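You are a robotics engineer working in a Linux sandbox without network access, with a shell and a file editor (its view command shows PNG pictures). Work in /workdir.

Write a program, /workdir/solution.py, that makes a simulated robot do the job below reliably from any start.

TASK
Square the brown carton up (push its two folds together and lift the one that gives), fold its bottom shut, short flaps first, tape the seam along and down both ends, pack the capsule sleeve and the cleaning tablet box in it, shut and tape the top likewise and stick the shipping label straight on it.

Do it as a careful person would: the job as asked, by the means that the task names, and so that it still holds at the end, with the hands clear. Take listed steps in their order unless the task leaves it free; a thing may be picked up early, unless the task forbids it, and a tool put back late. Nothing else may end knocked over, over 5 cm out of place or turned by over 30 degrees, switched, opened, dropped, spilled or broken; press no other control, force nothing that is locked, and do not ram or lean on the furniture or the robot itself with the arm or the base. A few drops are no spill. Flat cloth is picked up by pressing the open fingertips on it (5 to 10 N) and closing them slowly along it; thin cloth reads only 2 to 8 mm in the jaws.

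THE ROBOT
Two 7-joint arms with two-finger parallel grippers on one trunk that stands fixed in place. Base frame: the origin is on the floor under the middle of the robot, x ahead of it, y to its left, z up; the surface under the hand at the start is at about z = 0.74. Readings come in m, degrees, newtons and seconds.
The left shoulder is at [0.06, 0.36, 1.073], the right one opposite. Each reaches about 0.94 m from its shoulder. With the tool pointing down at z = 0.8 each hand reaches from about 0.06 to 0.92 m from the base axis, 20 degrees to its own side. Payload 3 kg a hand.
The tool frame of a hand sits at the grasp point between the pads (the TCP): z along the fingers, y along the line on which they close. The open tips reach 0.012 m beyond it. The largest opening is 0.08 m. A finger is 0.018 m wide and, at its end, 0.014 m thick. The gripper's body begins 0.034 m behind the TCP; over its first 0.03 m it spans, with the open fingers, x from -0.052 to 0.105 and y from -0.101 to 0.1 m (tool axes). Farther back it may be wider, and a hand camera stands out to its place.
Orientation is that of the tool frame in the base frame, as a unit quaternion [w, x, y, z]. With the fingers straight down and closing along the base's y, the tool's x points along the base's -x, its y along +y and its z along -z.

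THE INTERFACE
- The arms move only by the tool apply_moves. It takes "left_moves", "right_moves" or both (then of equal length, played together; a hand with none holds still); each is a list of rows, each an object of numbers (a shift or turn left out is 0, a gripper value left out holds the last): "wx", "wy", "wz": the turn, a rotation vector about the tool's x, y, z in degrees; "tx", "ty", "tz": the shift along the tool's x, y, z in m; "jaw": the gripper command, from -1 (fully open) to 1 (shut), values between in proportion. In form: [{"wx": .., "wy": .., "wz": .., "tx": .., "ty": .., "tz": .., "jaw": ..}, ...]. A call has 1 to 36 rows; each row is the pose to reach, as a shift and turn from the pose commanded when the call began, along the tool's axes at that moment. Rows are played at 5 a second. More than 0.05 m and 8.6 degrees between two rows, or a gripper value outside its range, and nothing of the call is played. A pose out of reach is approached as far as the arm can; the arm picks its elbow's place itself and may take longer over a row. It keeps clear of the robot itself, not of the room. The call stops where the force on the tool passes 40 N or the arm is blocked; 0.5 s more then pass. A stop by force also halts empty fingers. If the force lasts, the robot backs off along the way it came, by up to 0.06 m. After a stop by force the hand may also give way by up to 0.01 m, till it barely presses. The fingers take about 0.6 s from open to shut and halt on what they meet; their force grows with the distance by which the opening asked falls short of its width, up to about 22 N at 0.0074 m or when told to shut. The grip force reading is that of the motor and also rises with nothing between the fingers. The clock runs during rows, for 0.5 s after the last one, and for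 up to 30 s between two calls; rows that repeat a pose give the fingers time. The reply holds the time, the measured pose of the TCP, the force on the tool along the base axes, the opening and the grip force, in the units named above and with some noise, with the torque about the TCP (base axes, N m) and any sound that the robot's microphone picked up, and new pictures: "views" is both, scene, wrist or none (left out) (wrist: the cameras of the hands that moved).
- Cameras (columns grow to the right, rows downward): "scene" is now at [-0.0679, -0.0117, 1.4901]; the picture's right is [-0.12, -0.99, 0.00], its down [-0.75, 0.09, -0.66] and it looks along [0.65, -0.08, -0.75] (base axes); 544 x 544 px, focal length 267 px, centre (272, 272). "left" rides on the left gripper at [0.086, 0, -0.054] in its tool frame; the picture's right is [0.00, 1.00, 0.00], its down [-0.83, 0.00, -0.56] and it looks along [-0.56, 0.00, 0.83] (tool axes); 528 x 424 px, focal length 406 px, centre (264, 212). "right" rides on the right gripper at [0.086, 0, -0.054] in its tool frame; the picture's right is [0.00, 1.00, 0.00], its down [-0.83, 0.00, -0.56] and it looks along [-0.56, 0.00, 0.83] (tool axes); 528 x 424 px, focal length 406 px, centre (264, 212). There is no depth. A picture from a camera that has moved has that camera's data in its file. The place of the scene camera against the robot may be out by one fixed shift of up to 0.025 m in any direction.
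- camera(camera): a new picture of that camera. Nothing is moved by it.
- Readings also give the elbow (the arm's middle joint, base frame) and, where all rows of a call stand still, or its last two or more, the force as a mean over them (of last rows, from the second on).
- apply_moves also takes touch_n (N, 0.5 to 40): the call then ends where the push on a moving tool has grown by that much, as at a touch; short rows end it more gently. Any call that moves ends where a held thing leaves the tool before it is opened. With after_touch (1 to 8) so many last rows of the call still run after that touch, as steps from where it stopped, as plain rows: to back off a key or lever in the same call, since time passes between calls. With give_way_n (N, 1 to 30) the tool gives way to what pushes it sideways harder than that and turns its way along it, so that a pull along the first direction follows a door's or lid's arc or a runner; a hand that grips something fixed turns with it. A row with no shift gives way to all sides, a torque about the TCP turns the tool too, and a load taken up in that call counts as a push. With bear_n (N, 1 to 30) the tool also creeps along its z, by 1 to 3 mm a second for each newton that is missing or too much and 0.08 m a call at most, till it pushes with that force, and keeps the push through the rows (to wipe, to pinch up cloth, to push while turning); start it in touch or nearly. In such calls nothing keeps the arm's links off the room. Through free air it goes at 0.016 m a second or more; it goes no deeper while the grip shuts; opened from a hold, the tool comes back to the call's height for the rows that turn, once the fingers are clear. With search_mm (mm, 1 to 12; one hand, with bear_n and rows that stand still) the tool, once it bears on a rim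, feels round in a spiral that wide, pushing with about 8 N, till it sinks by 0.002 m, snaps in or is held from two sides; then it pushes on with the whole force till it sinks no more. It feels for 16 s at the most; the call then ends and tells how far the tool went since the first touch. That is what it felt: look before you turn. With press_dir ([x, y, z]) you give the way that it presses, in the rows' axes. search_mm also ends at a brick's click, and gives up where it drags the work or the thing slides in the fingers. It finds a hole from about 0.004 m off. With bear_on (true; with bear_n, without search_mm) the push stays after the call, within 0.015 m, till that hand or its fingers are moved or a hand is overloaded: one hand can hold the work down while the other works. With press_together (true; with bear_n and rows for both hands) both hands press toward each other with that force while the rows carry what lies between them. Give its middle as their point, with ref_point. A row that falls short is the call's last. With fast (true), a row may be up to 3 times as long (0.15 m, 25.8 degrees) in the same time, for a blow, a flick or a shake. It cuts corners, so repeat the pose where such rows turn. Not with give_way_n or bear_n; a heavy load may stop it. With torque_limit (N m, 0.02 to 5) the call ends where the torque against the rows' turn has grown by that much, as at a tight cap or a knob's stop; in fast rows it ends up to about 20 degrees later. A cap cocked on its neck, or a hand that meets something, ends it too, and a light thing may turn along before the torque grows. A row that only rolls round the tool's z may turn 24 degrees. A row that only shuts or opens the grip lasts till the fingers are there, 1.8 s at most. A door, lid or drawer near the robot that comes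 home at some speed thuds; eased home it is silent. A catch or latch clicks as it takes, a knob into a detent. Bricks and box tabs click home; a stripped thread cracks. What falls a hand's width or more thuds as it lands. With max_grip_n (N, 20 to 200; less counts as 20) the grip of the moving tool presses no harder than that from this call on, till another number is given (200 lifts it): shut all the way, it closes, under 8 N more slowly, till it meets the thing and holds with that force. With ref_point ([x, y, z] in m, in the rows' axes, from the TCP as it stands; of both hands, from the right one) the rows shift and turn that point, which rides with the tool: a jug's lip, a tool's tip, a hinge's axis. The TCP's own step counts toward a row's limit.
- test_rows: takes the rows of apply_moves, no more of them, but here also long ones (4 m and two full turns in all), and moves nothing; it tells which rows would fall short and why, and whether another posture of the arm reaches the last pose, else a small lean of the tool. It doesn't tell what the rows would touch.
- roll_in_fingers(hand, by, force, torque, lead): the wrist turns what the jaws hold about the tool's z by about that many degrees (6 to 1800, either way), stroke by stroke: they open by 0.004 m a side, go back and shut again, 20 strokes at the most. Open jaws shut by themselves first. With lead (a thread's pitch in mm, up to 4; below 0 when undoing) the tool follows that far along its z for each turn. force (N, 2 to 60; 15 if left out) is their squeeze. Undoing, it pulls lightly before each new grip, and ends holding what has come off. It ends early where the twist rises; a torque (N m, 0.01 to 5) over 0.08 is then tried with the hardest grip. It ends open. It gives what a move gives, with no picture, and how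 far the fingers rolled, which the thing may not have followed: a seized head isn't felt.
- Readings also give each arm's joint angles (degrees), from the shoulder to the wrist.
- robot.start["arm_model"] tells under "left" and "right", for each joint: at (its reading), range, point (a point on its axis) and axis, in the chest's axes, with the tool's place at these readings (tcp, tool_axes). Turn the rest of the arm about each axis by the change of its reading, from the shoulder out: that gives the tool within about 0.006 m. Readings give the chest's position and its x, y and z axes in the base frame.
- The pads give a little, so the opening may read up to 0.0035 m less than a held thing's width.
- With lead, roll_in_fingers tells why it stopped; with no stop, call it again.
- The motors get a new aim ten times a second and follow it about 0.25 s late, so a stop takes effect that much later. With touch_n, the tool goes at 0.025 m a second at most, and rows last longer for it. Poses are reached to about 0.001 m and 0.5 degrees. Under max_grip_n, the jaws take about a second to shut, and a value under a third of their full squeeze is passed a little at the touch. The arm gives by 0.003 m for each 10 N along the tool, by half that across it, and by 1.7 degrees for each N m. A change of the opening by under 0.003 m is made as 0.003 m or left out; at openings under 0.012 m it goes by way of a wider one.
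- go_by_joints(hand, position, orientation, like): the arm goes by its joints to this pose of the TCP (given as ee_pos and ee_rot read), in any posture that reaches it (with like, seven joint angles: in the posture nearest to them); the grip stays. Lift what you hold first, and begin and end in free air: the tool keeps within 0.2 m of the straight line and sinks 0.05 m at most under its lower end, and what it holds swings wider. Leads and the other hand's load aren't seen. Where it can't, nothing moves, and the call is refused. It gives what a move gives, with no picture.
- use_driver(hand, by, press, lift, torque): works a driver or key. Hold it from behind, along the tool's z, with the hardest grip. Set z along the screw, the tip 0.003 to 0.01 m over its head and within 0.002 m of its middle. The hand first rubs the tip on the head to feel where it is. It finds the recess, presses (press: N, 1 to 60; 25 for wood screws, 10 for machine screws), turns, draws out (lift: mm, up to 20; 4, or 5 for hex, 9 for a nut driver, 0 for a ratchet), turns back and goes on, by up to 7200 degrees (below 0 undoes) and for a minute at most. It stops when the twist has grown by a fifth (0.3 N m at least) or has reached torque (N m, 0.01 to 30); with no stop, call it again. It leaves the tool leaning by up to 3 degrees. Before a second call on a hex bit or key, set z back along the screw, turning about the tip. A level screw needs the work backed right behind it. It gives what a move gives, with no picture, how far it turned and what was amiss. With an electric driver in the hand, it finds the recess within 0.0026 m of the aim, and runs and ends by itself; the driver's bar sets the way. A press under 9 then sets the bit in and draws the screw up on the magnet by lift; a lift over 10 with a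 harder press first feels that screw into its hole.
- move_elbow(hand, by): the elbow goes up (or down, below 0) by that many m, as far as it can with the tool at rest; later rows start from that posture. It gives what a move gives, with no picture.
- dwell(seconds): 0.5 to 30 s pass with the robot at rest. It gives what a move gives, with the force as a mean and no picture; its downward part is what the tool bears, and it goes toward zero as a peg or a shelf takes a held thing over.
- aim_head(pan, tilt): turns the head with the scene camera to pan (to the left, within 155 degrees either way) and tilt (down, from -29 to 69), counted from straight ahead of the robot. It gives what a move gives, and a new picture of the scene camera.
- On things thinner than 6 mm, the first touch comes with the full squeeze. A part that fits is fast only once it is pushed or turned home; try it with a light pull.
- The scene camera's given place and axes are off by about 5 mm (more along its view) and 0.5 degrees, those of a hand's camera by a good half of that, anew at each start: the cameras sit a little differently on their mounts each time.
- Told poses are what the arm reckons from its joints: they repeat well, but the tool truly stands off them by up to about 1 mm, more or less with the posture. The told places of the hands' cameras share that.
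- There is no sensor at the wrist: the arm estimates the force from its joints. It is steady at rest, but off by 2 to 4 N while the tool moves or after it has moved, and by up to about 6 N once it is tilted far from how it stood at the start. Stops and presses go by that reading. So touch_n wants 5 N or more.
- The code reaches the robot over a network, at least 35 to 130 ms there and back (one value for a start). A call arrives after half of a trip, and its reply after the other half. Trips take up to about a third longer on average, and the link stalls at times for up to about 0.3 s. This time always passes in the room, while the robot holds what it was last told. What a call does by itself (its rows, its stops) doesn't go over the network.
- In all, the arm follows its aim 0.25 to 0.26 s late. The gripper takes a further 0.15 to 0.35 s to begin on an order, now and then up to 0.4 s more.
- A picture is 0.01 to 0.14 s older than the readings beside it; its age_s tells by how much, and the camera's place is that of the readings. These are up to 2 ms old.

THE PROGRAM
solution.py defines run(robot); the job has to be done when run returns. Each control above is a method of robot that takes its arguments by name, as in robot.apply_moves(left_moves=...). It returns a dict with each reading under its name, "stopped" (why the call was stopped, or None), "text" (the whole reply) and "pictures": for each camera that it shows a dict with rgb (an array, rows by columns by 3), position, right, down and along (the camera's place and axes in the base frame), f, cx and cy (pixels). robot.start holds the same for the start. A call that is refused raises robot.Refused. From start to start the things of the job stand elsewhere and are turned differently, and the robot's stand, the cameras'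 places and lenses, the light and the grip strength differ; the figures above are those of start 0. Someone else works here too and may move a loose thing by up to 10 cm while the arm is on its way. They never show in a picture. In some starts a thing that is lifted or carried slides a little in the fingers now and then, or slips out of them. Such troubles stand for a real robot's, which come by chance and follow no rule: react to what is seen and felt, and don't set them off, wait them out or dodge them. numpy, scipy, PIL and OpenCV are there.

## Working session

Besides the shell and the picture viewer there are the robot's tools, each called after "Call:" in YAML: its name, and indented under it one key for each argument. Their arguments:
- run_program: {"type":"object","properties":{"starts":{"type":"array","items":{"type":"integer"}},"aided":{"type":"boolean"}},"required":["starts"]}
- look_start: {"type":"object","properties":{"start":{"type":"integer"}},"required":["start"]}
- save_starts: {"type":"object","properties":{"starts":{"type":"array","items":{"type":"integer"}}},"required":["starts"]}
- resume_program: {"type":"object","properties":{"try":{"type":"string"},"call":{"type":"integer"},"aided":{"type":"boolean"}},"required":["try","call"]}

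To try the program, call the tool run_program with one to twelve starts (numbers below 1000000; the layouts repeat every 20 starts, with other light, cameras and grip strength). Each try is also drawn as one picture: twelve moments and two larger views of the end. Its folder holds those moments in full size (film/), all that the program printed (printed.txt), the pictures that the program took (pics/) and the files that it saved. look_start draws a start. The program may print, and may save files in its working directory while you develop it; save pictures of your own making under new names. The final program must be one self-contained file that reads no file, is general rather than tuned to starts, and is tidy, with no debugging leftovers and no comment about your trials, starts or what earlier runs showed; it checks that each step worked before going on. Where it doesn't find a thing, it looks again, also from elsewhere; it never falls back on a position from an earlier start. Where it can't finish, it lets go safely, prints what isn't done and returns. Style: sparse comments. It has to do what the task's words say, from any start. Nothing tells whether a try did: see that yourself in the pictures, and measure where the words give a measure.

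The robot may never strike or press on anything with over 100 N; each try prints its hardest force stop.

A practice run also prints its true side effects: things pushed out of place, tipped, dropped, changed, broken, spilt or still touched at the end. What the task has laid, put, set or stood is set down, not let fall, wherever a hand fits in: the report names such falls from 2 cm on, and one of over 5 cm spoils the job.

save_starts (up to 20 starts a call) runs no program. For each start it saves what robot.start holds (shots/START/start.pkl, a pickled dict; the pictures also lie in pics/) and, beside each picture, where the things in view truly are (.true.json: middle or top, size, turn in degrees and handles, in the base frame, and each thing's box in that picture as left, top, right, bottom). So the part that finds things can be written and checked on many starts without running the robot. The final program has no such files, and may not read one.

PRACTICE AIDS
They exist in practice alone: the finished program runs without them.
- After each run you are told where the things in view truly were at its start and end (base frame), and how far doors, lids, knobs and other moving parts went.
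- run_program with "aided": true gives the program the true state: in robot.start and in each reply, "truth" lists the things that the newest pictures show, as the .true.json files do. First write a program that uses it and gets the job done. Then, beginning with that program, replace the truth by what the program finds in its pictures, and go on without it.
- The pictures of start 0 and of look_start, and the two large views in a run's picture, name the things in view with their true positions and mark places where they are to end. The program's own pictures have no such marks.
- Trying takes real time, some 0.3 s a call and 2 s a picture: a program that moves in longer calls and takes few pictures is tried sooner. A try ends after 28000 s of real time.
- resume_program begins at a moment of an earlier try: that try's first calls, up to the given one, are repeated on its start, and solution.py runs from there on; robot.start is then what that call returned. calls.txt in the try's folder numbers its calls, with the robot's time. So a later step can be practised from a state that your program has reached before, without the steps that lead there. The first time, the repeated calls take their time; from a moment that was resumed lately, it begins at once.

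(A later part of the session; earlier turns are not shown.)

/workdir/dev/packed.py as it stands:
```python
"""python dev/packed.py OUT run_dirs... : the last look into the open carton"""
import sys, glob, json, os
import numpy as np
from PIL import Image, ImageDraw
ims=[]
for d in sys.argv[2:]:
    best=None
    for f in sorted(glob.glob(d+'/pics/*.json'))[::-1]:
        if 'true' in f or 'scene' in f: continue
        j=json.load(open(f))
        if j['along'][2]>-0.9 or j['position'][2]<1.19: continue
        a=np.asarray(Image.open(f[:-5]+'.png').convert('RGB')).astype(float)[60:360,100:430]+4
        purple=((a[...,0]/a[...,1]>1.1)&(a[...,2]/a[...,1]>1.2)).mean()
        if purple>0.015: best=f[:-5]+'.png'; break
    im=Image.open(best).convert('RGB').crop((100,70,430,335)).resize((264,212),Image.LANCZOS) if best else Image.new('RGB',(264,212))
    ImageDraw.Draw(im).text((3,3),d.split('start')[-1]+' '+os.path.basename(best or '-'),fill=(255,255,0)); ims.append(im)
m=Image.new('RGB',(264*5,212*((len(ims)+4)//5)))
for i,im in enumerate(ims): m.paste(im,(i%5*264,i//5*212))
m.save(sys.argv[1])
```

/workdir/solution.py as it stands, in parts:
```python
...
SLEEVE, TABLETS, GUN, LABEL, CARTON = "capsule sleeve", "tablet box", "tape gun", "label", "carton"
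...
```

Call:
run_program:
  starts: [9000,9001,9002,9003,9004,9005,9006,9007,9008,9009]

```text
start 9000: the program ran to its end; ended at 961 s after 383 calls; force stops 0; side effects: capsule sleeve was let fall 2 cm into its place; cleaning tablet box was let fall 2 cm into its place; picture: runs/169_start9000/film.png
truly, at the start (base frame, m): brown carton middle [0.43, -0.103, 0.742], turned -95.0 degrees; capsule sleeve middle [0.685, -0.079, 0.76], turned 74.0 degrees; brown carton inside top [0.386, -0.099, 0.813], turned -95.0 degrees; cleaning tablet box middle [0.661, -0.278, 0.757], turned -146.0 degrees; shipping label middle [0.53, 0.156, 0.815], turned -104.0 degrees; red tape gun middle [0.567, -0.469, 0.769], turned -1.0 degrees; brown carton back top flap middle [0.504, -0.249, 0.751], turned to 0.0 degrees (shut 90.0, open 0.0); label feeder middle [0.555, 0.15, 0.777], turned -104.0 degrees; brown carton back wall middle [0.418, -0.242, 0.751], turned to 178.0 degrees (shut 90.0, open 0.0); long dark post middle [0.615, 0.355, 0.832], turned -90.0 degrees; folded orange t-shirt middle [0.522, -0.685, 0.791], turned -90.0 degrees; brown carton back bottom flap middle [0.332, -0.235, 0.751], turned to 0.0 degrees (shut 90.0, open 0.0); folded orange t-shirt middle [0.522, -0.69, 0.771], turned -89.0 degrees; long dark post middle [0.615, 0.405, 0.832], turned -90.0 degrees; brown carton left top flap middle [0.515, -0.08, 0.748], turned to 0.0 degrees (shut 90.0, open 0.0); leaflet middle [0.856, -0.213, 0.873], turned -89.0 degrees
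truly, at the end (base frame, m): brown carton middle [0.512, -0.182, 0.792], turned -90.0 degrees; shipping label middle [0.467, -0.177, 0.845], turned 0.0 degrees; brown carton right top flap middle [0.44, -0.247, 0.839], turned to 90.0 degrees (shut 90.0, open 0.0); brown carton right wall middle [0.44, -0.283, 0.792], turned to 89.8 degrees (shut 90.0, open 0.0); long dark post middle [0.615, 0.355, 0.832], turned -90.0 degrees; long dark post middle [0.615, 0.405, 0.832], turned -90.0 degrees; pale shelf middle [0.42, 0.47, 0.745], turned -90.0 degrees; brass thumb nut middle [0.535, 0.36, 0.75], turned -90.0 degrees; brass thumb nut middle [0.535, 0.415, 0.75], turned -90.0 degrees; brown carton back top flap middle [0.404, -0.181, 0.843], turned to 90.3 degrees (shut 90.0, open 0.0); short pale post middle [0.615, 0.455, 0.818], turned -90.0 degrees; red tape gun middle [0.57, -0.468, 0.769], turned 0.0 degrees; brown carton front top flap middle [0.477, -0.181, 0.843], turned to 90.3 degrees (shut 90.0, open 0.0); short pale post middle [0.615, 0.505, 0.818], turned -90.0 degrees; folded orange t-shirt middle [0.522, -0.685, 0.791], turned -90.0 degrees; brown carton back wall middle [0.369, -0.181, 0.792], turned to 90.2 degrees (shut 90.0, open 0.0)
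truly, parts that move: brown carton back top flap turns from 90 (shut) to 0 (open) degrees: 0 at the start, -111.7 to 90.3 on the way, 90.3 at the end; brown carton back wall turns from 90 (shut) to 0 (open) degrees: 178 at the start, 47.2 to 178 on the way, 90.2 at the end; brown carton back bottom flap turns from 90 (shut) to 0 (open) degrees: 0 at the start, 0 to 90.4 on the way, 90 at the end; brown carton left top flap turns from 90 (shut) to 0 (open) degrees: 0 at the start, -0.1 to 135.9 on the way, 90 at the end; brown carton front top flap turns from 90 (shut) to 0 (open) degrees: 0 at the start, -111.8 to 90.3 on the way, 90.3 at the end; brown carton left wall turns from 90 (shut) to 0 (open) degrees: 2 at the start, 2 to 132.8 on the way, 89.8 at the end; brown carton front bottom flap turns from 90 (shut) to 0 (open) degrees: 0 at the start, 0 to 90.4 on the way, 90 at the end; brown carton left bottom flap turns from 90 (shut) to 0 (open) degrees: 0 at the start, 0 to 147.2 on the way, 89.7 at the end
The job is done.

start 9001: the program ran to its end; ended at 966 s after 384 calls; force stops 0; side effects: capsule sleeve was let fall 2 cm into its place; cleaning tablet box was let fall 3 cm into its place; picture: runs/169_start9001/film.png
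truly, at the start (base frame, m): capsule sleeve middle [0.601, 0.11, 0.76], turned -64.0 degrees; brown carton inside top [0.351, 0.055, 0.813], turned -68.0 degrees; cleaning tablet box middle [0.61, -0.183, 0.757], turned -57.0 degrees; shipping label middle [0.474, 0.31, 0.815], turned -96.0 degrees; long dark post middle [0.565, 0.455, 0.832], turned -90.0 degrees; long dark post middle [0.565, 0.505, 0.832], turned -90.0 degrees; label feeder middle [0.5, 0.307, 0.777], turned -96.0 degrees; short pale post middle [0.565, 0.555, 0.818], turned -90.0 degrees; brass thumb nut middle [0.485, 0.46, 0.75], turned -90.0 degrees; brass thumb nut middle [0.485, 0.515, 0.75], turned -90.0 degrees; post rack middle [0.565, 0.53, 0.758], turned -90.0 degrees; short pale post middle [0.565, 0.605, 0.818], turned -90.0 degrees; brown carton back wall middle [0.445, -0.058, 0.751], turned to 178.0 degrees (shut 90.0, open 0.0); red tape gun middle [0.421, -0.337, 0.769], turned 2.0 degrees; brown carton back top flap middle [0.525, -0.025, 0.751], turned to 0.0 degrees (shut 90.0, open 0.0); brown carton back bottom flap middle [0.365, -0.09, 0.751], turned to 0.0 degrees (shut 90.0, open 0.0)
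truly, at the end (base frame, m): brown carton middle [0.496, -0.063, 0.792], turned -89.0 degrees; shipping label middle [0.447, -0.056, 0.845], turned 2.0 degrees; long dark post middle [0.565, 0.455, 0.832], turned -90.0 degrees; folded orange t-shirt middle [0.471, -0.585, 0.791], turned -90.0 degrees; label feeder middle [0.5, 0.307, 0.777], turned -96.0 degrees; red tape gun middle [0.426, -0.336, 0.769], turned 3.0 degrees; long dark post middle [0.565, 0.505, 0.832], turned -90.0 degrees; folded orange t-shirt middle [0.472, -0.59, 0.771], turned -89.0 degrees; brass thumb nut middle [0.485, 0.46, 0.75], turned -90.0 degrees; folded orange t-shirt middle [0.47, -0.583, 0.75], turned -91.0 degrees; brass thumb nut middle [0.485, 0.515, 0.75], turned -90.0 degrees; short pale post middle [0.565, 0.555, 0.818], turned -90.0 degrees; pale shelf middle [0.37, 0.57, 0.745], turned -90.0 degrees; post rack middle [0.565, 0.53, 0.758], turned -90.0 degrees; short pale post middle [0.565, 0.605, 0.818], turned -90.0 degrees; brown carton right top flap middle [0.425, -0.13, 0.839], turned to 90.0 degrees (shut 90.0, open 0.0)
truly, parts that move: brown carton back wall turns from 90 (shut) to 0 (open) degrees: 178 at the start, 48 to 178 on the way, 90.2 at the end; brown carton back top flap turns from 90 (shut) to 0 (open) degrees: 0 at the start, -112.2 to 90.3 on the way, 90.2 at the end; brown carton back bottom flap turns from 90 (shut) to 0 (open) degrees: 0 at the start, 0 to 90.4 on the way, 90 at the end; brown carton left top flap turns from 90 (shut) to 0 (open) degrees: 0 at the start, 0 to 135.7 on the way, 90 at the end; brown carton left wall turns from 90 (shut) to 0 (open) degrees: 2 at the start, 2 to 132 on the way, 89.8 at the end; brown carton left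 bottom flap turns from 90 (shut) to 0 (open) degrees: 0 at the start, 0 to 149.9 on the way, 89.7 at the end; brown carton front bottom flap turns from 90 (shut) to 0 (open) degrees: 0 at the start, 0 to 90.4 on the way, 90 at the end; brown carton right bottom flap turns from 90 (shut) to 0 (open) degrees: -0 at the start, -0 to 148.8 on the way, 89.7 at the end
The job is done.

start 9002: the program ran to its end; ended at 1002 s after 398 calls; force stops 0; side effects: none; picture: runs/169_start9002/film.png
truly, at the start (base frame, m): brown carton middle [0.399, -0.198, 0.742], turned -83.0 degrees; capsule sleeve middle [0.585, -0.047, 0.76], turned -64.0 degrees; brown carton inside top [0.355, -0.203, 0.813], turned -83.0 degrees; cleaning tablet box middle [0.607, -0.299, 0.757], turned 63.0 degrees; shipping label middle [0.427, 0.176, 0.815], turned -120.0 degrees; label feeder middle [0.449, 0.163, 0.777], turned -120.0 degrees; brown carton back wall middle [0.416, -0.336, 0.751], turned to 178.0 degrees (shut 90.0, open 0.0); brown carton back bottom flap middle [0.33, -0.347, 0.751], turned to 0.0 degrees (shut 90.0, open 0.0); brown carton back top flap middle [0.501, -0.326, 0.751], turned to 0.0 degrees (shut 90.0, open 0.0); brown carton front bottom flap middle [0.313, -0.208, 0.742], turned to 0.0 degrees (shut 90.0, open 0.0); brown carton left wall middle [0.395, -0.168, 0.748], turned to 2.0 degrees (shut 90.0, open 0.0); red tape gun middle [0.455, -0.5, 0.769], turned -1.0 degrees; long dark post middle [0.565, 0.305, 0.832], turned -90.0 degrees; brown carton left bottom flap middle [0.313, -0.178, 0.748], turned to 0.0 degrees (shut 90.0, open 0.0); brown carton front top flap middle [0.485, -0.187, 0.742], turned to 0.0 degrees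 (shut 90.0, open 0.0); brown carton left top flap middle [0.477, -0.158, 0.748], turned to 0.0 degrees (shut 90.0, open 0.0)
truly, at the end (base frame, m): brown carton middle [0.537, -0.161, 0.792], turned -86.0 degrees; shipping label middle [0.493, -0.16, 0.845], turned 5.0 degrees; long dark post middle [0.565, 0.355, 0.832], turned -90.0 degrees; long dark post middle [0.565, 0.305, 0.832], turned -90.0 degrees; red tape gun middle [0.458, -0.498, 0.769], turned 0.0 degrees; short pale post middle [0.565, 0.405, 0.818], turned -90.0 degrees; pale shelf middle [0.37, 0.42, 0.745], turned -90.0 degrees; short pale post middle [0.565, 0.455, 0.818], turned -90.0 degrees; brass thumb nut middle [0.485, 0.365, 0.75], turned -90.0 degrees; brown carton right top flap middle [0.47, -0.233, 0.839], turned to 90.0 degrees (shut 90.0, open 0.0); brass thumb nut middle [0.485, 0.31, 0.75], turned -90.0 degrees; brown carton right wall middle [0.473, -0.268, 0.792], turned to 89.7 degrees (shut 90.0, open 0.0); label feeder middle [0.449, 0.163, 0.777], turned -120.0 degrees; post rack middle [0.565, 0.38, 0.758], turned -90.0 degrees; small carafe middle [0.395, 0.565, 0.774], turned -90.0 degrees; brown carton back top flap middle [0.429, -0.17, 0.843], turned to 90.3 degrees (shut 90.0, open 0.0)
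truly, parts that move: brown carton back wall turns from 90 (shut) to 0 (open) degrees: 178 at the start, 47.4 to 178 on the way, 90.3 at the end; brown carton back bottom flap turns from 90 (shut) to 0 (open) degrees: 0 at the start, 0 to 90.4 on the way, 90 at the end; brown carton back top flap turns from 90 (shut) to 0 (open) degrees: 0 at the start, -111.9 to 90.4 on the way, 90.3 at the end; brown carton front bottom flap turns from 90 (shut) to 0 (open) degrees: 0 at the start, 0 to 90.4 on the way, 90 at the end; brown carton left wall turns from 90 (shut) to 0 (open) degrees: 2 at the start, 2 to 132.6 on the way, 89.7 at the end; brown carton left bottom flap turns from 90 (shut) to 0 (open) degrees: 0 at the start, 0 to 151.5 on the way, 89.7 at the end; brown carton front top flap turns from 90 (shut) to 0 (open) degrees: 0 at the start, -111.3 to 90.3 on the way, 90.3 at the end; brown carton left top flap turns from 90 (shut) to 0 (open) degrees: 0 at the start, 0 to 134.2 on the way, 90 at the end
The job is done.

start 9003: the program ran to its end; ended at 1166 s after 459 calls; force stops 0; side effects: cleaning tablet box was let fall 3 cm into its place; picture: runs/169_start9003/film.png
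truly, at the start (base frame, m): brown carton middle [0.47, 0.075, 0.742], turned -117.0 degrees; capsule sleeve middle [0.656, 0.066, 0.76], turned 103.0 degrees; brown carton inside top [0.43, 0.095, 0.813], turned -117.0 degrees; cleaning tablet box middle [0.574, -0.223, 0.757], turned -79.0 degrees; shipping label middle [0.632, 0.253, 0.815], turned -71.0 degrees; label feeder middle [0.657, 0.261, 0.777], turned -71.0 degrees; long dark post middle [0.615, 0.455, 0.832], turned -90.0 degrees; leaflet middle [0.825, -0.147, 0.873], turned -86.0 degrees; brown carton left bottom flap middle [0.41, 0.139, 0.748], turned to 0.0 degrees (shut 90.0, open 0.0); brown carton back top flap middle [0.484, -0.089, 0.751], turned to 0.0 degrees (shut 90.0, open 0.0); brown carton left wall middle [0.483, 0.102, 0.748], turned to 2.0 degrees (shut 90.0, open 0.0); brown carton front bottom flap middle [0.392, 0.114, 0.742], turned to 0.0 degrees (shut 90.0, open 0.0); long dark post middle [0.615, 0.505, 0.832], turned -90.0 degrees; brown carton left top flap middle [0.557, 0.065, 0.748], turned to 0.0 degrees (shut 90.0, open 0.0); brass thumb nut middle [0.535, 0.46, 0.75], turned -90.0 degrees; brown carton front top flap middle [0.547, 0.036, 0.742], turned to 0.0 degrees (shut 90.0, open 0.0)
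truly, at the end (base frame, m): brown carton middle [0.498, -0.059, 0.792], turned -92.0 degrees; shipping label middle [0.457, -0.061, 0.845], turned -1.0 degrees; folded orange t-shirt middle [0.522, -0.585, 0.791], turned -90.0 degrees; long dark post middle [0.615, 0.455, 0.832], turned -89.0 degrees; folded orange t-shirt middle [0.522, -0.59, 0.771], turned -89.0 degrees; red tape gun middle [0.522, -0.382, 0.769], turned -5.0 degrees; long dark post middle [0.615, 0.505, 0.832], turned -90.0 degrees; brass thumb nut middle [0.535, 0.46, 0.75], turned -90.0 degrees; folded orange t-shirt middle [0.521, -0.583, 0.75], turned -91.0 degrees; brass thumb nut middle [0.535, 0.515, 0.75], turned -90.0 degrees; pale shelf middle [0.42, 0.57, 0.745], turned -90.0 degrees; short pale post middle [0.615, 0.555, 0.818], turned -90.0 degrees; brown carton right wall middle [0.423, -0.158, 0.792], turned to 89.8 degrees (shut 90.0, open 0.0); brown carton right top flap middle [0.424, -0.123, 0.839], turned to 90.0 degrees (shut 90.0, open 0.0); label feeder middle [0.657, 0.261, 0.777], turned -71.0 degrees; brown carton left wall middle [0.429, 0.045, 0.792], turned to 89.8 degrees (shut 90.0, open 0.0)
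truly, parts that move: brown carton left bottom flap turns from 90 (shut) to 0 (open) degrees: 0 at the start, 0 to 152.7 on the way, 89.7 at the end; brown carton back top flap turns from 90 (shut) to 0 (open) degrees: 0 at the start, -112.6 to 90.3 on the way, 90.3 at the end; brown carton left wall turns from 90 (shut) to 0 (open) degrees: 2 at the start, 2 to 132.3 on the way, 89.8 at the end; brown carton front bottom flap turns from 90 (shut) to 0 (open) degrees: 0 at the start, 0 to 90.4 on the way, 90 at the end; brown carton left top flap turns from 90 (shut) to 0 (open) degrees: 0 at the start, 0 to 135.6 on the way, 90 at the end; brown carton front top flap turns from 90 (shut) to 0 (open) degrees: 0 at the start, -110.6 to 90.3 on the way, 90.3 at the end; brown carton back bottom flap turns from 90 (shut) to 0 (open) degrees: 0 at the start, 0 to 90.4 on the way, 90 at the end; brown carton right top flap turns from 90 (shut) to 0 (open) degrees: -0 at the start, -0.9 to 135.6 on the way, 90 at the end
Trouble in the step 'pack the capsule sleeve': the left hand met something
Trouble in the step 'tape the top': the arm was stopped: stopped in row 20 (right hand): the held thing left the tool; the commanded pose is now the measured one
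The job is done.

start 9004: the program ran to its end; ended at 1041 s after 415 calls; force stops 1, the hardest at 44 N; side effects: capsule sleeve was let fall 2 cm into its place; picture: runs/169_start9004/film.png
truly, at the start (base frame, m): capsule sleeve middle [0.433, 0.242, 0.76], turned 18.0 degrees; brown carton inside top [0.365, -0.022, 0.813], turned -75.0 degrees; cleaning tablet box middle [0.658, -0.224, 0.757], turned -37.0 degrees; shipping label middle [0.601, 0.171, 0.815], turned -115.0 degrees; label feeder middle [0.624, 0.16, 0.777], turned -115.0 degrees; brown carton left top flap middle [0.48, 0.041, 0.748], turned to 0.0 degrees (shut 90.0, open 0.0); brown carton front top flap middle [0.491, 0.013, 0.742], turned to 0.0 degrees (shut 90.0, open 0.0); brown carton back top flap middle [0.528, -0.122, 0.751], turned to 0.0 degrees (shut 90.0, open 0.0); brown carton left wall middle [0.4, 0.019, 0.748], turned to 2.0 degrees (shut 90.0, open 0.0); long dark post middle [0.615, 0.455, 0.832], turned -90.0 degrees; brown carton back wall middle [0.445, -0.145, 0.751], turned to 178.0 degrees (shut 90.0, open 0.0); red tape gun middle [0.567, -0.374, 0.769], turned -3.0 degrees; long dark post middle [0.615, 0.505, 0.832], turned -90.0 degrees; brown carton left bottom flap middle [0.321, -0.003, 0.748], turned to 0.0 degrees (shut 90.0, open 0.0); brown carton back bottom flap middle [0.361, -0.168, 0.751], turned to 0.0 degrees (shut 90.0, open 0.0); brown carton front bottom flap middle [0.325, -0.033, 0.742], turned to 0.0 degrees (shut 90.0, open 0.0)
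truly, at the end (base frame, m): brown carton middle [0.5, -0.099, 0.792], turned -93.0 degrees; shipping label middle [0.458, -0.098, 0.845], turned -3.0 degrees; folded orange t-shirt middle [0.522, -0.585, 0.791], turned -90.0 degrees; long dark post middle [0.615, 0.455, 0.832], turned -90.0 degrees; folded orange t-shirt middle [0.522, -0.59, 0.771], turned -89.0 degrees; long dark post middle [0.615, 0.505, 0.832], turned -90.0 degrees; folded orange t-shirt middle [0.521, -0.583, 0.75], turned -91.0 degrees; brown carton right top flap middle [0.424, -0.162, 0.839], turned to 90.0 degrees (shut 90.0, open 0.0); brown carton right wall middle [0.422, -0.197, 0.792], turned to 89.8 degrees (shut 90.0, open 0.0); pale shelf middle [0.42, 0.57, 0.745], turned -90.0 degrees; short pale post middle [0.615, 0.555, 0.818], turned -90.0 degrees; red tape gun middle [0.631, -0.371, 0.769], turned -2.0 degrees; post rack middle [0.615, 0.53, 0.758], turned -90.0 degrees; short pale post middle [0.615, 0.605, 0.818], turned -90.0 degrees; brown carton back top flap middle [0.392, -0.094, 0.843], turned to 90.3 degrees (shut 90.0, open 0.0); label feeder middle [0.624, 0.16, 0.777], turned -115.0 degrees
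truly, parts that move: brown carton left top flap turns from 90 (shut) to 0 (open) degrees: 0 at the start, 0 to 135.6 on the way, 90 at the end; brown carton front top flap turns from 90 (shut) to 0 (open) degrees: 0 at the start, -111.2 to 90.3 on the way, 90.3 at the end; brown carton back top flap turns from 90 (shut) to 0 (open) degrees: 0 at the start, -112.1 to 90.3 on the way, 90.3 at the end; brown carton left wall turns from 90 (shut) to 0 (open) degrees: 2 at the start, 2 to 132.1 on the way, 89.8 at the end; brown carton back wall turns from 90 (shut) to 0 (open) degrees: 178 at the start, 47.9 to 178 on the way, 90.2 at the end; brown carton left bottom flap turns from 90 (shut) to 0 (open) degrees: 0 at the start, 0 to 149.7 on the way, 89.7 at the end; brown carton back bottom flap turns from 90 (shut) to 0 (open) degrees: 0 at the start, 0 to 90.4 on the way, 90 at the end; brown carton front bottom flap turns from 90 (shut) to 0 (open) degrees: 0 at the start, 0 to 90.4 on the way, 90 at the end
Trouble in the step 'tape the top': the arm was stopped: stopped in row 9 (right hand): the force on the tool passed its limit at 44 N (the readings are from after the stop); the commanded pose is now the measured one
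The job is done.

start 9005: the program ran to its end; ended at 1083 s after 428 calls; force stops 0; side effects: cleaning tablet box was let fall 3 cm into its place; picture: runs/169_start9005/film.png
truly, at the start (base frame, m): capsule sleeve middle [0.49, 0.011, 0.76], turned -178.0 degrees; brown carton inside top [0.38, -0.151, 0.813], turned -84.0 degrees; cleaning tablet box middle [0.643, -0.125, 0.757], turned -69.0 degrees; shipping label middle [0.685, 0.176, 0.815], turned -102.0 degrees; red tape gun middle [0.494, -0.471, 0.769], turned 2.0 degrees; brown carton back top flap middle [0.524, -0.277, 0.751], turned to 0.0 degrees (shut 90.0, open 0.0); brown carton back wall middle [0.438, -0.286, 0.751], turned to 178.0 degrees (shut 90.0, open 0.0); label feeder middle [0.711, 0.171, 0.777], turned -102.0 degrees; brown carton back bottom flap middle [0.352, -0.294, 0.751], turned to 0.0 degrees (shut 90.0, open 0.0); long dark post middle [0.615, 0.355, 0.832], turned -90.0 degrees; brown carton front top flap middle [0.51, -0.138, 0.742], turned to 0.0 degrees (shut 90.0, open 0.0); brown carton left top flap middle [0.503, -0.108, 0.748], turned to 0.0 degrees (shut 90.0, open 0.0); brown carton left wall middle [0.421, -0.117, 0.748], turned to 2.0 degrees (shut 90.0, open 0.0); brown carton front bottom flap middle [0.338, -0.155, 0.742], turned to 0.0 degrees (shut 90.0, open 0.0); long dark post middle [0.615, 0.405, 0.832], turned -90.0 degrees; brown carton left bottom flap middle [0.339, -0.125, 0.748], turned to 0.0 degrees (shut 90.0, open 0.0)
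truly, at the end (base frame, m): brown carton middle [0.502, -0.092, 0.792], turned -92.0 degrees; shipping label middle [0.461, -0.09, 0.845], turned -2.0 degrees; red tape gun middle [0.497, -0.47, 0.769], turned 4.0 degrees; long dark post middle [0.615, 0.355, 0.832], turned -90.0 degrees; long dark post middle [0.615, 0.405, 0.832], turned -90.0 degrees; pale shelf middle [0.42, 0.47, 0.745], turned -90.0 degrees; short pale post middle [0.615, 0.455, 0.818], turned -90.0 degrees; short pale post middle [0.615, 0.505, 0.818], turned -90.0 degrees; folded orange t-shirt middle [0.521, -0.685, 0.791], turned -90.0 degrees; brown carton right top flap middle [0.427, -0.156, 0.839], turned to 90.0 degrees (shut 90.0, open 0.0); brown carton right wall middle [0.426, -0.191, 0.792], turned to 89.8 degrees (shut 90.0, open 0.0); post rack middle [0.615, 0.43, 0.758], turned -90.0 degrees; folded orange t-shirt middle [0.522, -0.69, 0.771], turned -89.0 degrees; small carafe middle [0.445, 0.615, 0.774], turned -90.0 degrees; folded orange t-shirt middle [0.52, -0.683, 0.75], turned -91.0 degrees; brown carton back top flap middle [0.394, -0.088, 0.843], turned to 90.3 degrees (shut 90.0, open 0.0)
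truly, parts that move: brown carton back top flap turns from 90 (shut) to 0 (open) degrees: 0 at the start, -111.2 to 90.3 on the way, 90.3 at the end; brown carton back wall turns from 90 (shut) to 0 (open) degrees: 178 at the start, 47.6 to 178 on the way, 90.2 at the end; brown carton back bottom flap turns from 90 (shut) to 0 (open) degrees: 0 at the start, 0 to 90.4 on the way, 90 at the end; brown carton front top flap turns from 90 (shut) to 0 (open) degrees: 0 at the start, -111.2 to 90.4 on the way, 90.3 at the end; brown carton left top flap turns from 90 (shut) to 0 (open) degrees: 0 at the start, 0 to 135.9 on the way, 90 at the end; brown carton left wall turns from 90 (shut) to 0 (open) degrees: 2 at the start, 2 to 132.4 on the way, 89.8 at the end; brown carton front bottom flap turns from 90 (shut) to 0 (open) degrees: 0 at the start, 0 to 90.4 on the way, 90 at the end; brown carton left bottom flap turns from 90 (shut) to 0 (open) degrees: 0 at the start, 0 to 151 on the way, 89.7 at the end
Trouble in the step 'tape the top': the tape wasn't cut
The job is done.

start 9006: the program ran to its end; ended at 968 s after 382 calls; force stops 0; side effects: cleaning tablet box was let fall 2 cm into its place; picture: runs/169_start9006/film.png
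truly, at the start (base frame, m): capsule sleeve middle [0.608, -0.057, 0.76], turned 70.0 degrees; brown carton inside top [0.355, -0.085, 0.813], turned -105.0 degrees; cleaning tablet box middle [0.575, -0.263, 0.757], turned -141.0 degrees; shipping label middle [0.416, 0.271, 0.815], turned -129.0 degrees; leaflet middle [0.81, -0.038, 0.873], turned -94.0 degrees; brown carton back top flap middle [0.444, -0.254, 0.751], turned to 0.0 degrees (shut 90.0, open 0.0); label feeder middle [0.437, 0.254, 0.777], turned -129.0 degrees; long dark post middle [0.565, 0.405, 0.832], turned -90.0 degrees; brown carton back wall middle [0.36, -0.231, 0.751], turned to 178.0 degrees (shut 90.0, open 0.0); brown carton front top flap middle [0.481, -0.119, 0.742], turned to 0.0 degrees (shut 90.0, open 0.0); brown carton left top flap middle [0.485, -0.089, 0.748], turned to 0.0 degrees (shut 90.0, open 0.0); red tape gun middle [0.584, -0.427, 0.769], turned 0.0 degrees; brown carton back bottom flap middle [0.277, -0.208, 0.751], turned to 0.0 degrees (shut 90.0, open 0.0); brown carton left wall middle [0.406, -0.067, 0.748], turned to 2.0 degrees (shut 90.0, open 0.0); long dark post middle [0.565, 0.455, 0.832], turned -90.0 degrees; brown carton front bottom flap middle [0.315, -0.073, 0.742], turned to 0.0 degrees (shut 90.0, open 0.0)
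truly, at the end (base frame, m): brown carton middle [0.508, -0.107, 0.792], turned -90.0 degrees; shipping label middle [0.466, -0.106, 0.845], turned 1.0 degrees; long dark post middle [0.565, 0.405, 0.832], turned -90.0 degrees; label feeder middle [0.437, 0.254, 0.777], turned -129.0 degrees; long dark post middle [0.565, 0.455, 0.832], turned -90.0 degrees; brass thumb nut middle [0.485, 0.41, 0.75], turned -90.0 degrees; folded orange t-shirt middle [0.471, -0.635, 0.791], turned -90.0 degrees; short pale post middle [0.565, 0.505, 0.818], turned -90.0 degrees; brass thumb nut middle [0.485, 0.465, 0.75], turned -90.0 degrees; folded orange t-shirt middle [0.472, -0.64, 0.771], turned -89.0 degrees; pale shelf middle [0.37, 0.52, 0.745], turned -90.0 degrees; brown carton right top flap middle [0.437, -0.174, 0.839], turned to 90.0 degrees (shut 90.0, open 0.0); folded orange t-shirt middle [0.47, -0.633, 0.75], turned -91.0 degrees; short pale post middle [0.565, 0.555, 0.818], turned -90.0 degrees; brown carton right wall middle [0.437, -0.21, 0.792], turned to 89.8 degrees (shut 90.0, open 0.0); red tape gun middle [0.587, -0.424, 0.769], turned 0.0 degrees
truly, parts that move: brown carton back top flap turns from 90 (shut) to 0 (open) degrees: 0 at the start, -111.5 to 90.3 on the way, 90.3 at the end; brown carton back wall turns from 90 (shut) to 0 (open) degrees: 178 at the start, 48 to 178 on the way, 90.2 at the end; brown carton front top flap turns from 90 (shut) to 0 (open) degrees: 0 at the start, -111.4 to 90.4 on the way, 90.3 at the end; brown carton left top flap turns from 90 (shut) to 0 (open) degrees: 0 at the start, 0 to 135.6 on the way, 90 at the end; brown carton back bottom flap turns from 90 (shut) to 0 (open) degrees: 0 at the start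, 0 to 90.4 on the way, 90 at the end; brown carton left wall turns from 90 (shut) to 0 (open) degrees: 2 at the start, 2 to 132 on the way, 89.8 at the end; brown carton front bottom flap turns from 90 (shut) to 0 (open) degrees: 0 at the start, 0 to 90.4 on the way, 90 at the end; brown carton right wall turns from 90 (shut) to 0 (open) degrees: 2 at the start, 2 to 89.9 on the way, 89.8 at the end
The job is done.

start 9007: the program ran to its end; ended at 1030 s after 402 calls; force stops 0; side effects: none; picture: runs/169_start9007/film.png
truly, at the start (base frame, m): capsule sleeve middle [0.584, 0.012, 0.76], turned -70.0 degrees; brown carton inside top [0.341, -0.098, 0.813], turned -79.0 degrees; cleaning tablet box middle [0.628, -0.201, 0.757], turned -69.0 degrees; shipping label middle [0.424, 0.202, 0.815], turned -102.0 degrees; red tape gun middle [0.443, -0.42, 0.769], turned 4.0 degrees; brown carton back top flap middle [0.497, -0.21, 0.751], turned to 0.0 degrees (shut 90.0, open 0.0); brown carton back wall middle [0.412, -0.227, 0.751], turned to 178.0 degrees (shut 90.0, open 0.0); label feeder middle [0.449, 0.196, 0.777], turned -102.0 degrees; long dark post middle [0.565, 0.405, 0.832], turned -90.0 degrees; brown carton back bottom flap middle [0.327, -0.243, 0.751], turned to 0.0 degrees (shut 90.0, open 0.0); brown carton front top flap middle [0.47, -0.073, 0.742], turned to 0.0 degrees (shut 90.0, open 0.0); long dark post middle [0.565, 0.455, 0.832], turned -90.0 degrees; leaflet middle [0.806, -0.017, 0.873], turned -97.0 degrees; brown carton left top flap middle [0.46, -0.044, 0.748], turned to 0.0 degrees (shut 90.0, open 0.0); brown carton left wall middle [0.379, -0.06, 0.748], turned to 2.0 degrees (shut 90.0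, open 0.0); brown carton front bottom flap middle [0.3, -0.106, 0.742], turned to 0.0 degrees (shut 90.0, open 0.0)
truly, at the end (base frame, m): brown carton middle [0.508, -0.135, 0.792], turned -95.0 degrees; shipping label middle [0.463, -0.126, 0.845], turned -5.0 degrees; long dark post middle [0.565, 0.405, 0.832], turned -90.0 degrees; long dark post middle [0.565, 0.455, 0.832], turned -90.0 degrees; red tape gun middle [0.447, -0.422, 0.769], turned 6.0 degrees; brass thumb nut middle [0.485, 0.41, 0.75], turned -90.0 degrees; folded orange t-shirt middle [0.471, -0.635, 0.791], turned -90.0 degrees; label feeder middle [0.449, 0.196, 0.777], turned -102.0 degrees; short pale post middle [0.565, 0.505, 0.818], turned -90.0 degrees; brass thumb nut middle [0.485, 0.465, 0.75], turned -90.0 degrees; brown carton right top flap middle [0.431, -0.194, 0.839], turned to 90.0 degrees (shut 90.0, open 0.0); folded orange t-shirt middle [0.472, -0.64, 0.771], turned -89.0 degrees; pale shelf middle [0.37, 0.52, 0.745], turned -90.0 degrees; brown carton right wall middle [0.427, -0.23, 0.792], turned to 89.8 degrees (shut 90.0, open 0.0); folded orange t-shirt middle [0.47, -0.633, 0.75], turned -91.0 degrees; short pale post middle [0.565, 0.555, 0.818], turned -90.0 degrees
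truly, parts that move: brown carton back top flap turns from 90 (shut) to 0 (open) degrees: 0 at the start, -112 to 90.3 on the way, 90.3 at the end; brown carton back wall turns from 90 (shut) to 0 (open) degrees: 178 at the start, 47.7 to 178 on the way, 90.2 at the end; brown carton back bottom flap turns from 90 (shut) to 0 (open) degrees: 0 at the start, 0 to 90.3 on the way, 90 at the end; brown carton front top flap turns from 90 (shut) to 0 (open) degrees: 0 at the start, -111.2 to 90.3 on the way, 90.3 at the end; brown carton left top flap turns from 90 (shut) to 0 (open) degrees: 0 at the start, -0.1 to 134.3 on the way, 90 at the end; brown carton left wall turns from 90 (shut) to 0 (open) degrees: 2 at the start, 2 to 132.3 on the way, 89.8 at the end; brown carton front bottom flap turns from 90 (shut) to 0 (open) degrees: 0 at the start, 0 to 90.4 on the way, 90 at the end; brown carton right bottom flap turns from 90 (shut) to 0 (open) degrees: -0 at the start, -0 to 152.6 on the way, 89.7 at the end
The job is done.

start 9008: the program ran to its end; ended at 960 s after 383 calls; force stops 0; side effects: none; picture: runs/169_start9008/film.png
truly, at the start (base frame, m): capsule sleeve middle [0.59, 0.075, 0.76], turned 122.0 degrees; brown carton inside top [0.362, 0.035, 0.813], turned -99.0 degrees; cleaning tablet box middle [0.684, -0.083, 0.757], turned 78.0 degrees; shipping label middle [0.585, 0.302, 0.815], turned -95.0 degrees; label feeder middle [0.611, 0.3, 0.777], turned -95.0 degrees; long dark post middle [0.615, 0.505, 0.832], turned -90.0 degrees; long dark post middle [0.615, 0.555, 0.832], turned -90.0 degrees; red tape gun middle [0.546, -0.328, 0.769], turned 4.0 degrees; brass thumb nut middle [0.535, 0.51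, 0.75], turned -90.0 degrees; brown carton back top flap middle [0.47, -0.123, 0.751], turned to 0.0 degrees (shut 90.0, open 0.0); brown carton left top flap middle [0.492, 0.046, 0.748], turned to 0.0 degrees (shut 90.0, open 0.0); leaflet middle [0.866, 0.085, 0.873], turned -97.0 degrees; short pale post middle [0.615, 0.605, 0.818], turned -90.0 degrees; brass thumb nut middle [0.535, 0.565, 0.75], turned -90.0 degrees; post rack middle [0.615, 0.58, 0.758], turned -90.0 degrees; brown carton left wall middle [0.411, 0.058, 0.748], turned to 2.0 degrees (shut 90.0, open 0.0)
truly, at the end (base frame, m): brown carton middle [0.489, -0.036, 0.792], turned -89.0 degrees; shipping label middle [0.444, -0.035, 0.845], turned 2.0 degrees; folded orange t-shirt middle [0.521, -0.535, 0.791], turned -90.0 degrees; folded orange t-shirt middle [0.522, -0.54, 0.771], turned -89.0 degrees; folded orange t-shirt middle [0.52, -0.533, 0.75], turned -91.0 degrees; long dark post middle [0.615, 0.505, 0.832], turned -90.0 degrees; label feeder middle [0.611, 0.3, 0.777], turned -95.0 degrees; red tape gun middle [0.55, -0.33, 0.769], turned 4.0 degrees; brass thumb nut middle [0.535, 0.51, 0.75], turned -90.0 degrees; long dark post middle [0.615, 0.555, 0.832], turned -90.0 degrees; brown carton left top flap middle [0.416, 0.029, 0.839], turned to 90.0 degrees (shut 90.0, open 0.0); brown carton left wall middle [0.416, 0.065, 0.792], turned to 89.8 degrees (shut 90.0, open 0.0); brass thumb nut middle [0.535, 0.565, 0.75], turned -90.0 degrees; pale shelf middle [0.42, 0.62, 0.745], turned -90.0 degrees; brown carton right wall middle [0.419, -0.139, 0.792], turned to 89.8 degrees (shut 90.0, open 0.0); brown carton right top flap middle [0.418, -0.103, 0.839], turned to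 90.0 degrees (shut 90.0, open 0.0)
truly, parts that move: brown carton back top flap turns from 90 (shut) to 0 (open) degrees: 0 at the start, -113 to 90.3 on the way, 90.3 at the end; brown carton left top flap turns from 90 (shut) to 0 (open) degrees: 0 at the start, 0 to 135.8 on the way, 90 at the end; brown carton left wall turns from 90 (shut) to 0 (open) degrees: 2 at the start, 2 to 132.1 on the way, 89.8 at the end; brown carton left bottom flap turns from 90 (shut) to 0 (open) degrees: 0 at the start, 0 to 147.1 on the way, 89.7 at the end; brown carton front bottom flap turns from 90 (shut) to 0 (open) degrees: 0 at the start, 0 to 90.4 on the way, 90 at the end; brown carton back wall turns from 90 (shut) to 0 (open) degrees: 178 at the start, 47.9 to 178 on the way, 90.2 at the end; brown carton right top flap turns from 90 (shut) to 0 (open) degrees: -0 at the start, -1.4 to 90 on the way, 90 at the end; brown carton front top flap turns from 90 (shut) to 0 (open) degrees: 0 at the start, -112.1 to 90.3 on the way, 90.3 at the end
The job is done.

start 9009: the program ran to its end; ended at 957 s after 371 calls; force stops 0; side effects: cleaning tablet box was let fall 3 cm into its place; picture: runs/169_start9009/film.png
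truly, at the start (base frame, m): capsule sleeve middle [0.553, -0.036, 0.76], turned -96.0 degrees; brown carton inside top [0.35, -0.05, 0.813], turned -90.0 degrees; cleaning tablet box middle [0.594, -0.161, 0.757], turned -174.0 degrees; shipping label middle [0.545, 0.21, 0.815], turned -90.0 degrees; label feeder middle [0.571, 0.21, 0.777], turned -90.0 degrees; long dark post middle [0.565, 0.405, 0.832], turned -90.0 degrees; long dark post middle [0.565, 0.455, 0.832], turned -90.0 degrees; brown carton back top flap middle [0.481, -0.19, 0.751], turned to 0.0 degrees (shut 90.0, open 0.0); leaflet middle [0.769, -0.12, 0.873], turned -90.0 degrees; brown carton back wall middle [0.395, -0.19, 0.751], turned to 178.0 degrees (shut 90.0, open 0.0); short pale post middle [0.565, 0.505, 0.818], turned -90.0 degrees; brown carton front top flap middle [0.481, -0.05, 0.742], turned to 0.0 degrees (shut 90.0, open 0.0); red tape gun middle [0.459, -0.426, 0.769], turned 10.0 degrees; post rack middle [0.565, 0.48, 0.758], turned -90.0 degrees; brown carton left top flap middle [0.477, -0.02, 0.748], turned to 0.0 degrees (shut 90.0, open 0.0); short pale post middle [0.565, 0.555, 0.818], turned -90.0 degrees
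truly, at the end (base frame, m): brown carton middle [0.513, -0.09, 0.792], turned -84.0 degrees; shipping label middle [0.47, -0.091, 0.845], turned 7.0 degrees; long dark post middle [0.565, 0.405, 0.832], turned -90.0 degrees; long dark post middle [0.565, 0.455, 0.832], turned -90.0 degrees; red tape gun middle [0.464, -0.424, 0.769], turned 12.0 degrees; folded orange t-shirt middle [0.472, -0.635, 0.791], turned -90.0 degrees; short pale post middle [0.565, 0.505, 0.818], turned -90.0 degrees; folded orange t-shirt middle [0.472, -0.64, 0.771], turned -89.0 degrees; pale shelf middle [0.37, 0.52, 0.745], turned -90.0 degrees; folded orange t-shirt middle [0.471, -0.633, 0.75], turned -91.0 degrees; short pale post middle [0.565, 0.555, 0.818], turned -90.0 degrees; label feeder middle [0.571, 0.21, 0.777], turned -90.0 degrees; brown carton right top flap middle [0.449, -0.164, 0.839], turned to 90.0 degrees (shut 90.0, open 0.0); post rack middle [0.565, 0.48, 0.758], turned -90.0 degrees; brown carton right wall middle [0.453, -0.199, 0.792], turned to 89.8 degrees (shut 90.0, open 0.0); brown carton back top flap middle [0.406, -0.102, 0.843], turned to 90.2 degrees (shut 90.0, open 0.0)
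truly, parts that move: brown carton back top flap turns from 90 (shut) to 0 (open) degrees: 0 at the start, -111 to 90.2 on the way, 90.2 at the end; brown carton back wall turns from 90 (shut) to 0 (open) degrees: 178 at the start, 47.6 to 178 on the way, 90.2 at the end; brown carton front top flap turns from 90 (shut) to 0 (open) degrees: 0 at the start, -111.3 to 90.3 on the way, 90.3 at the end; brown carton left top flap turns from 90 (shut) to 0 (open) degrees: 0 at the start, 0 to 135.6 on the way, 90 at the end; brown carton back bottom flap turns from 90 (shut) to 0 (open) degrees: 0 at the start, 0 to 90.4 on the way, 90 at the end; brown carton right wall turns from 90 (shut) to 0 (open) degrees: 2 at the start, 2 to 89.9 on the way, 89.8 at the end; brown carton left wall turns from 90 (shut) to 0 (open) degrees: 2 at the start, 2 to 132.4 on the way, 89.8 at the end; brown carton front bottom flap turns from 90 (shut) to 0 (open) degrees: 0 at the start, 0 to 90.4 on the way, 90 at the end
The job is done.
```

```bash
cd /workdir; cmp solution.py final_v9.py && echo same
python dev/ends.py /tmp/e1.png runs/169_start900{0,1,2,3,4}; python dev/ends.py /tmp/e2.png runs/169_start900{5,6,7,8,9}; python dev/packed.py /tmp/p.png runs/169_start900?
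```

```text
same
```

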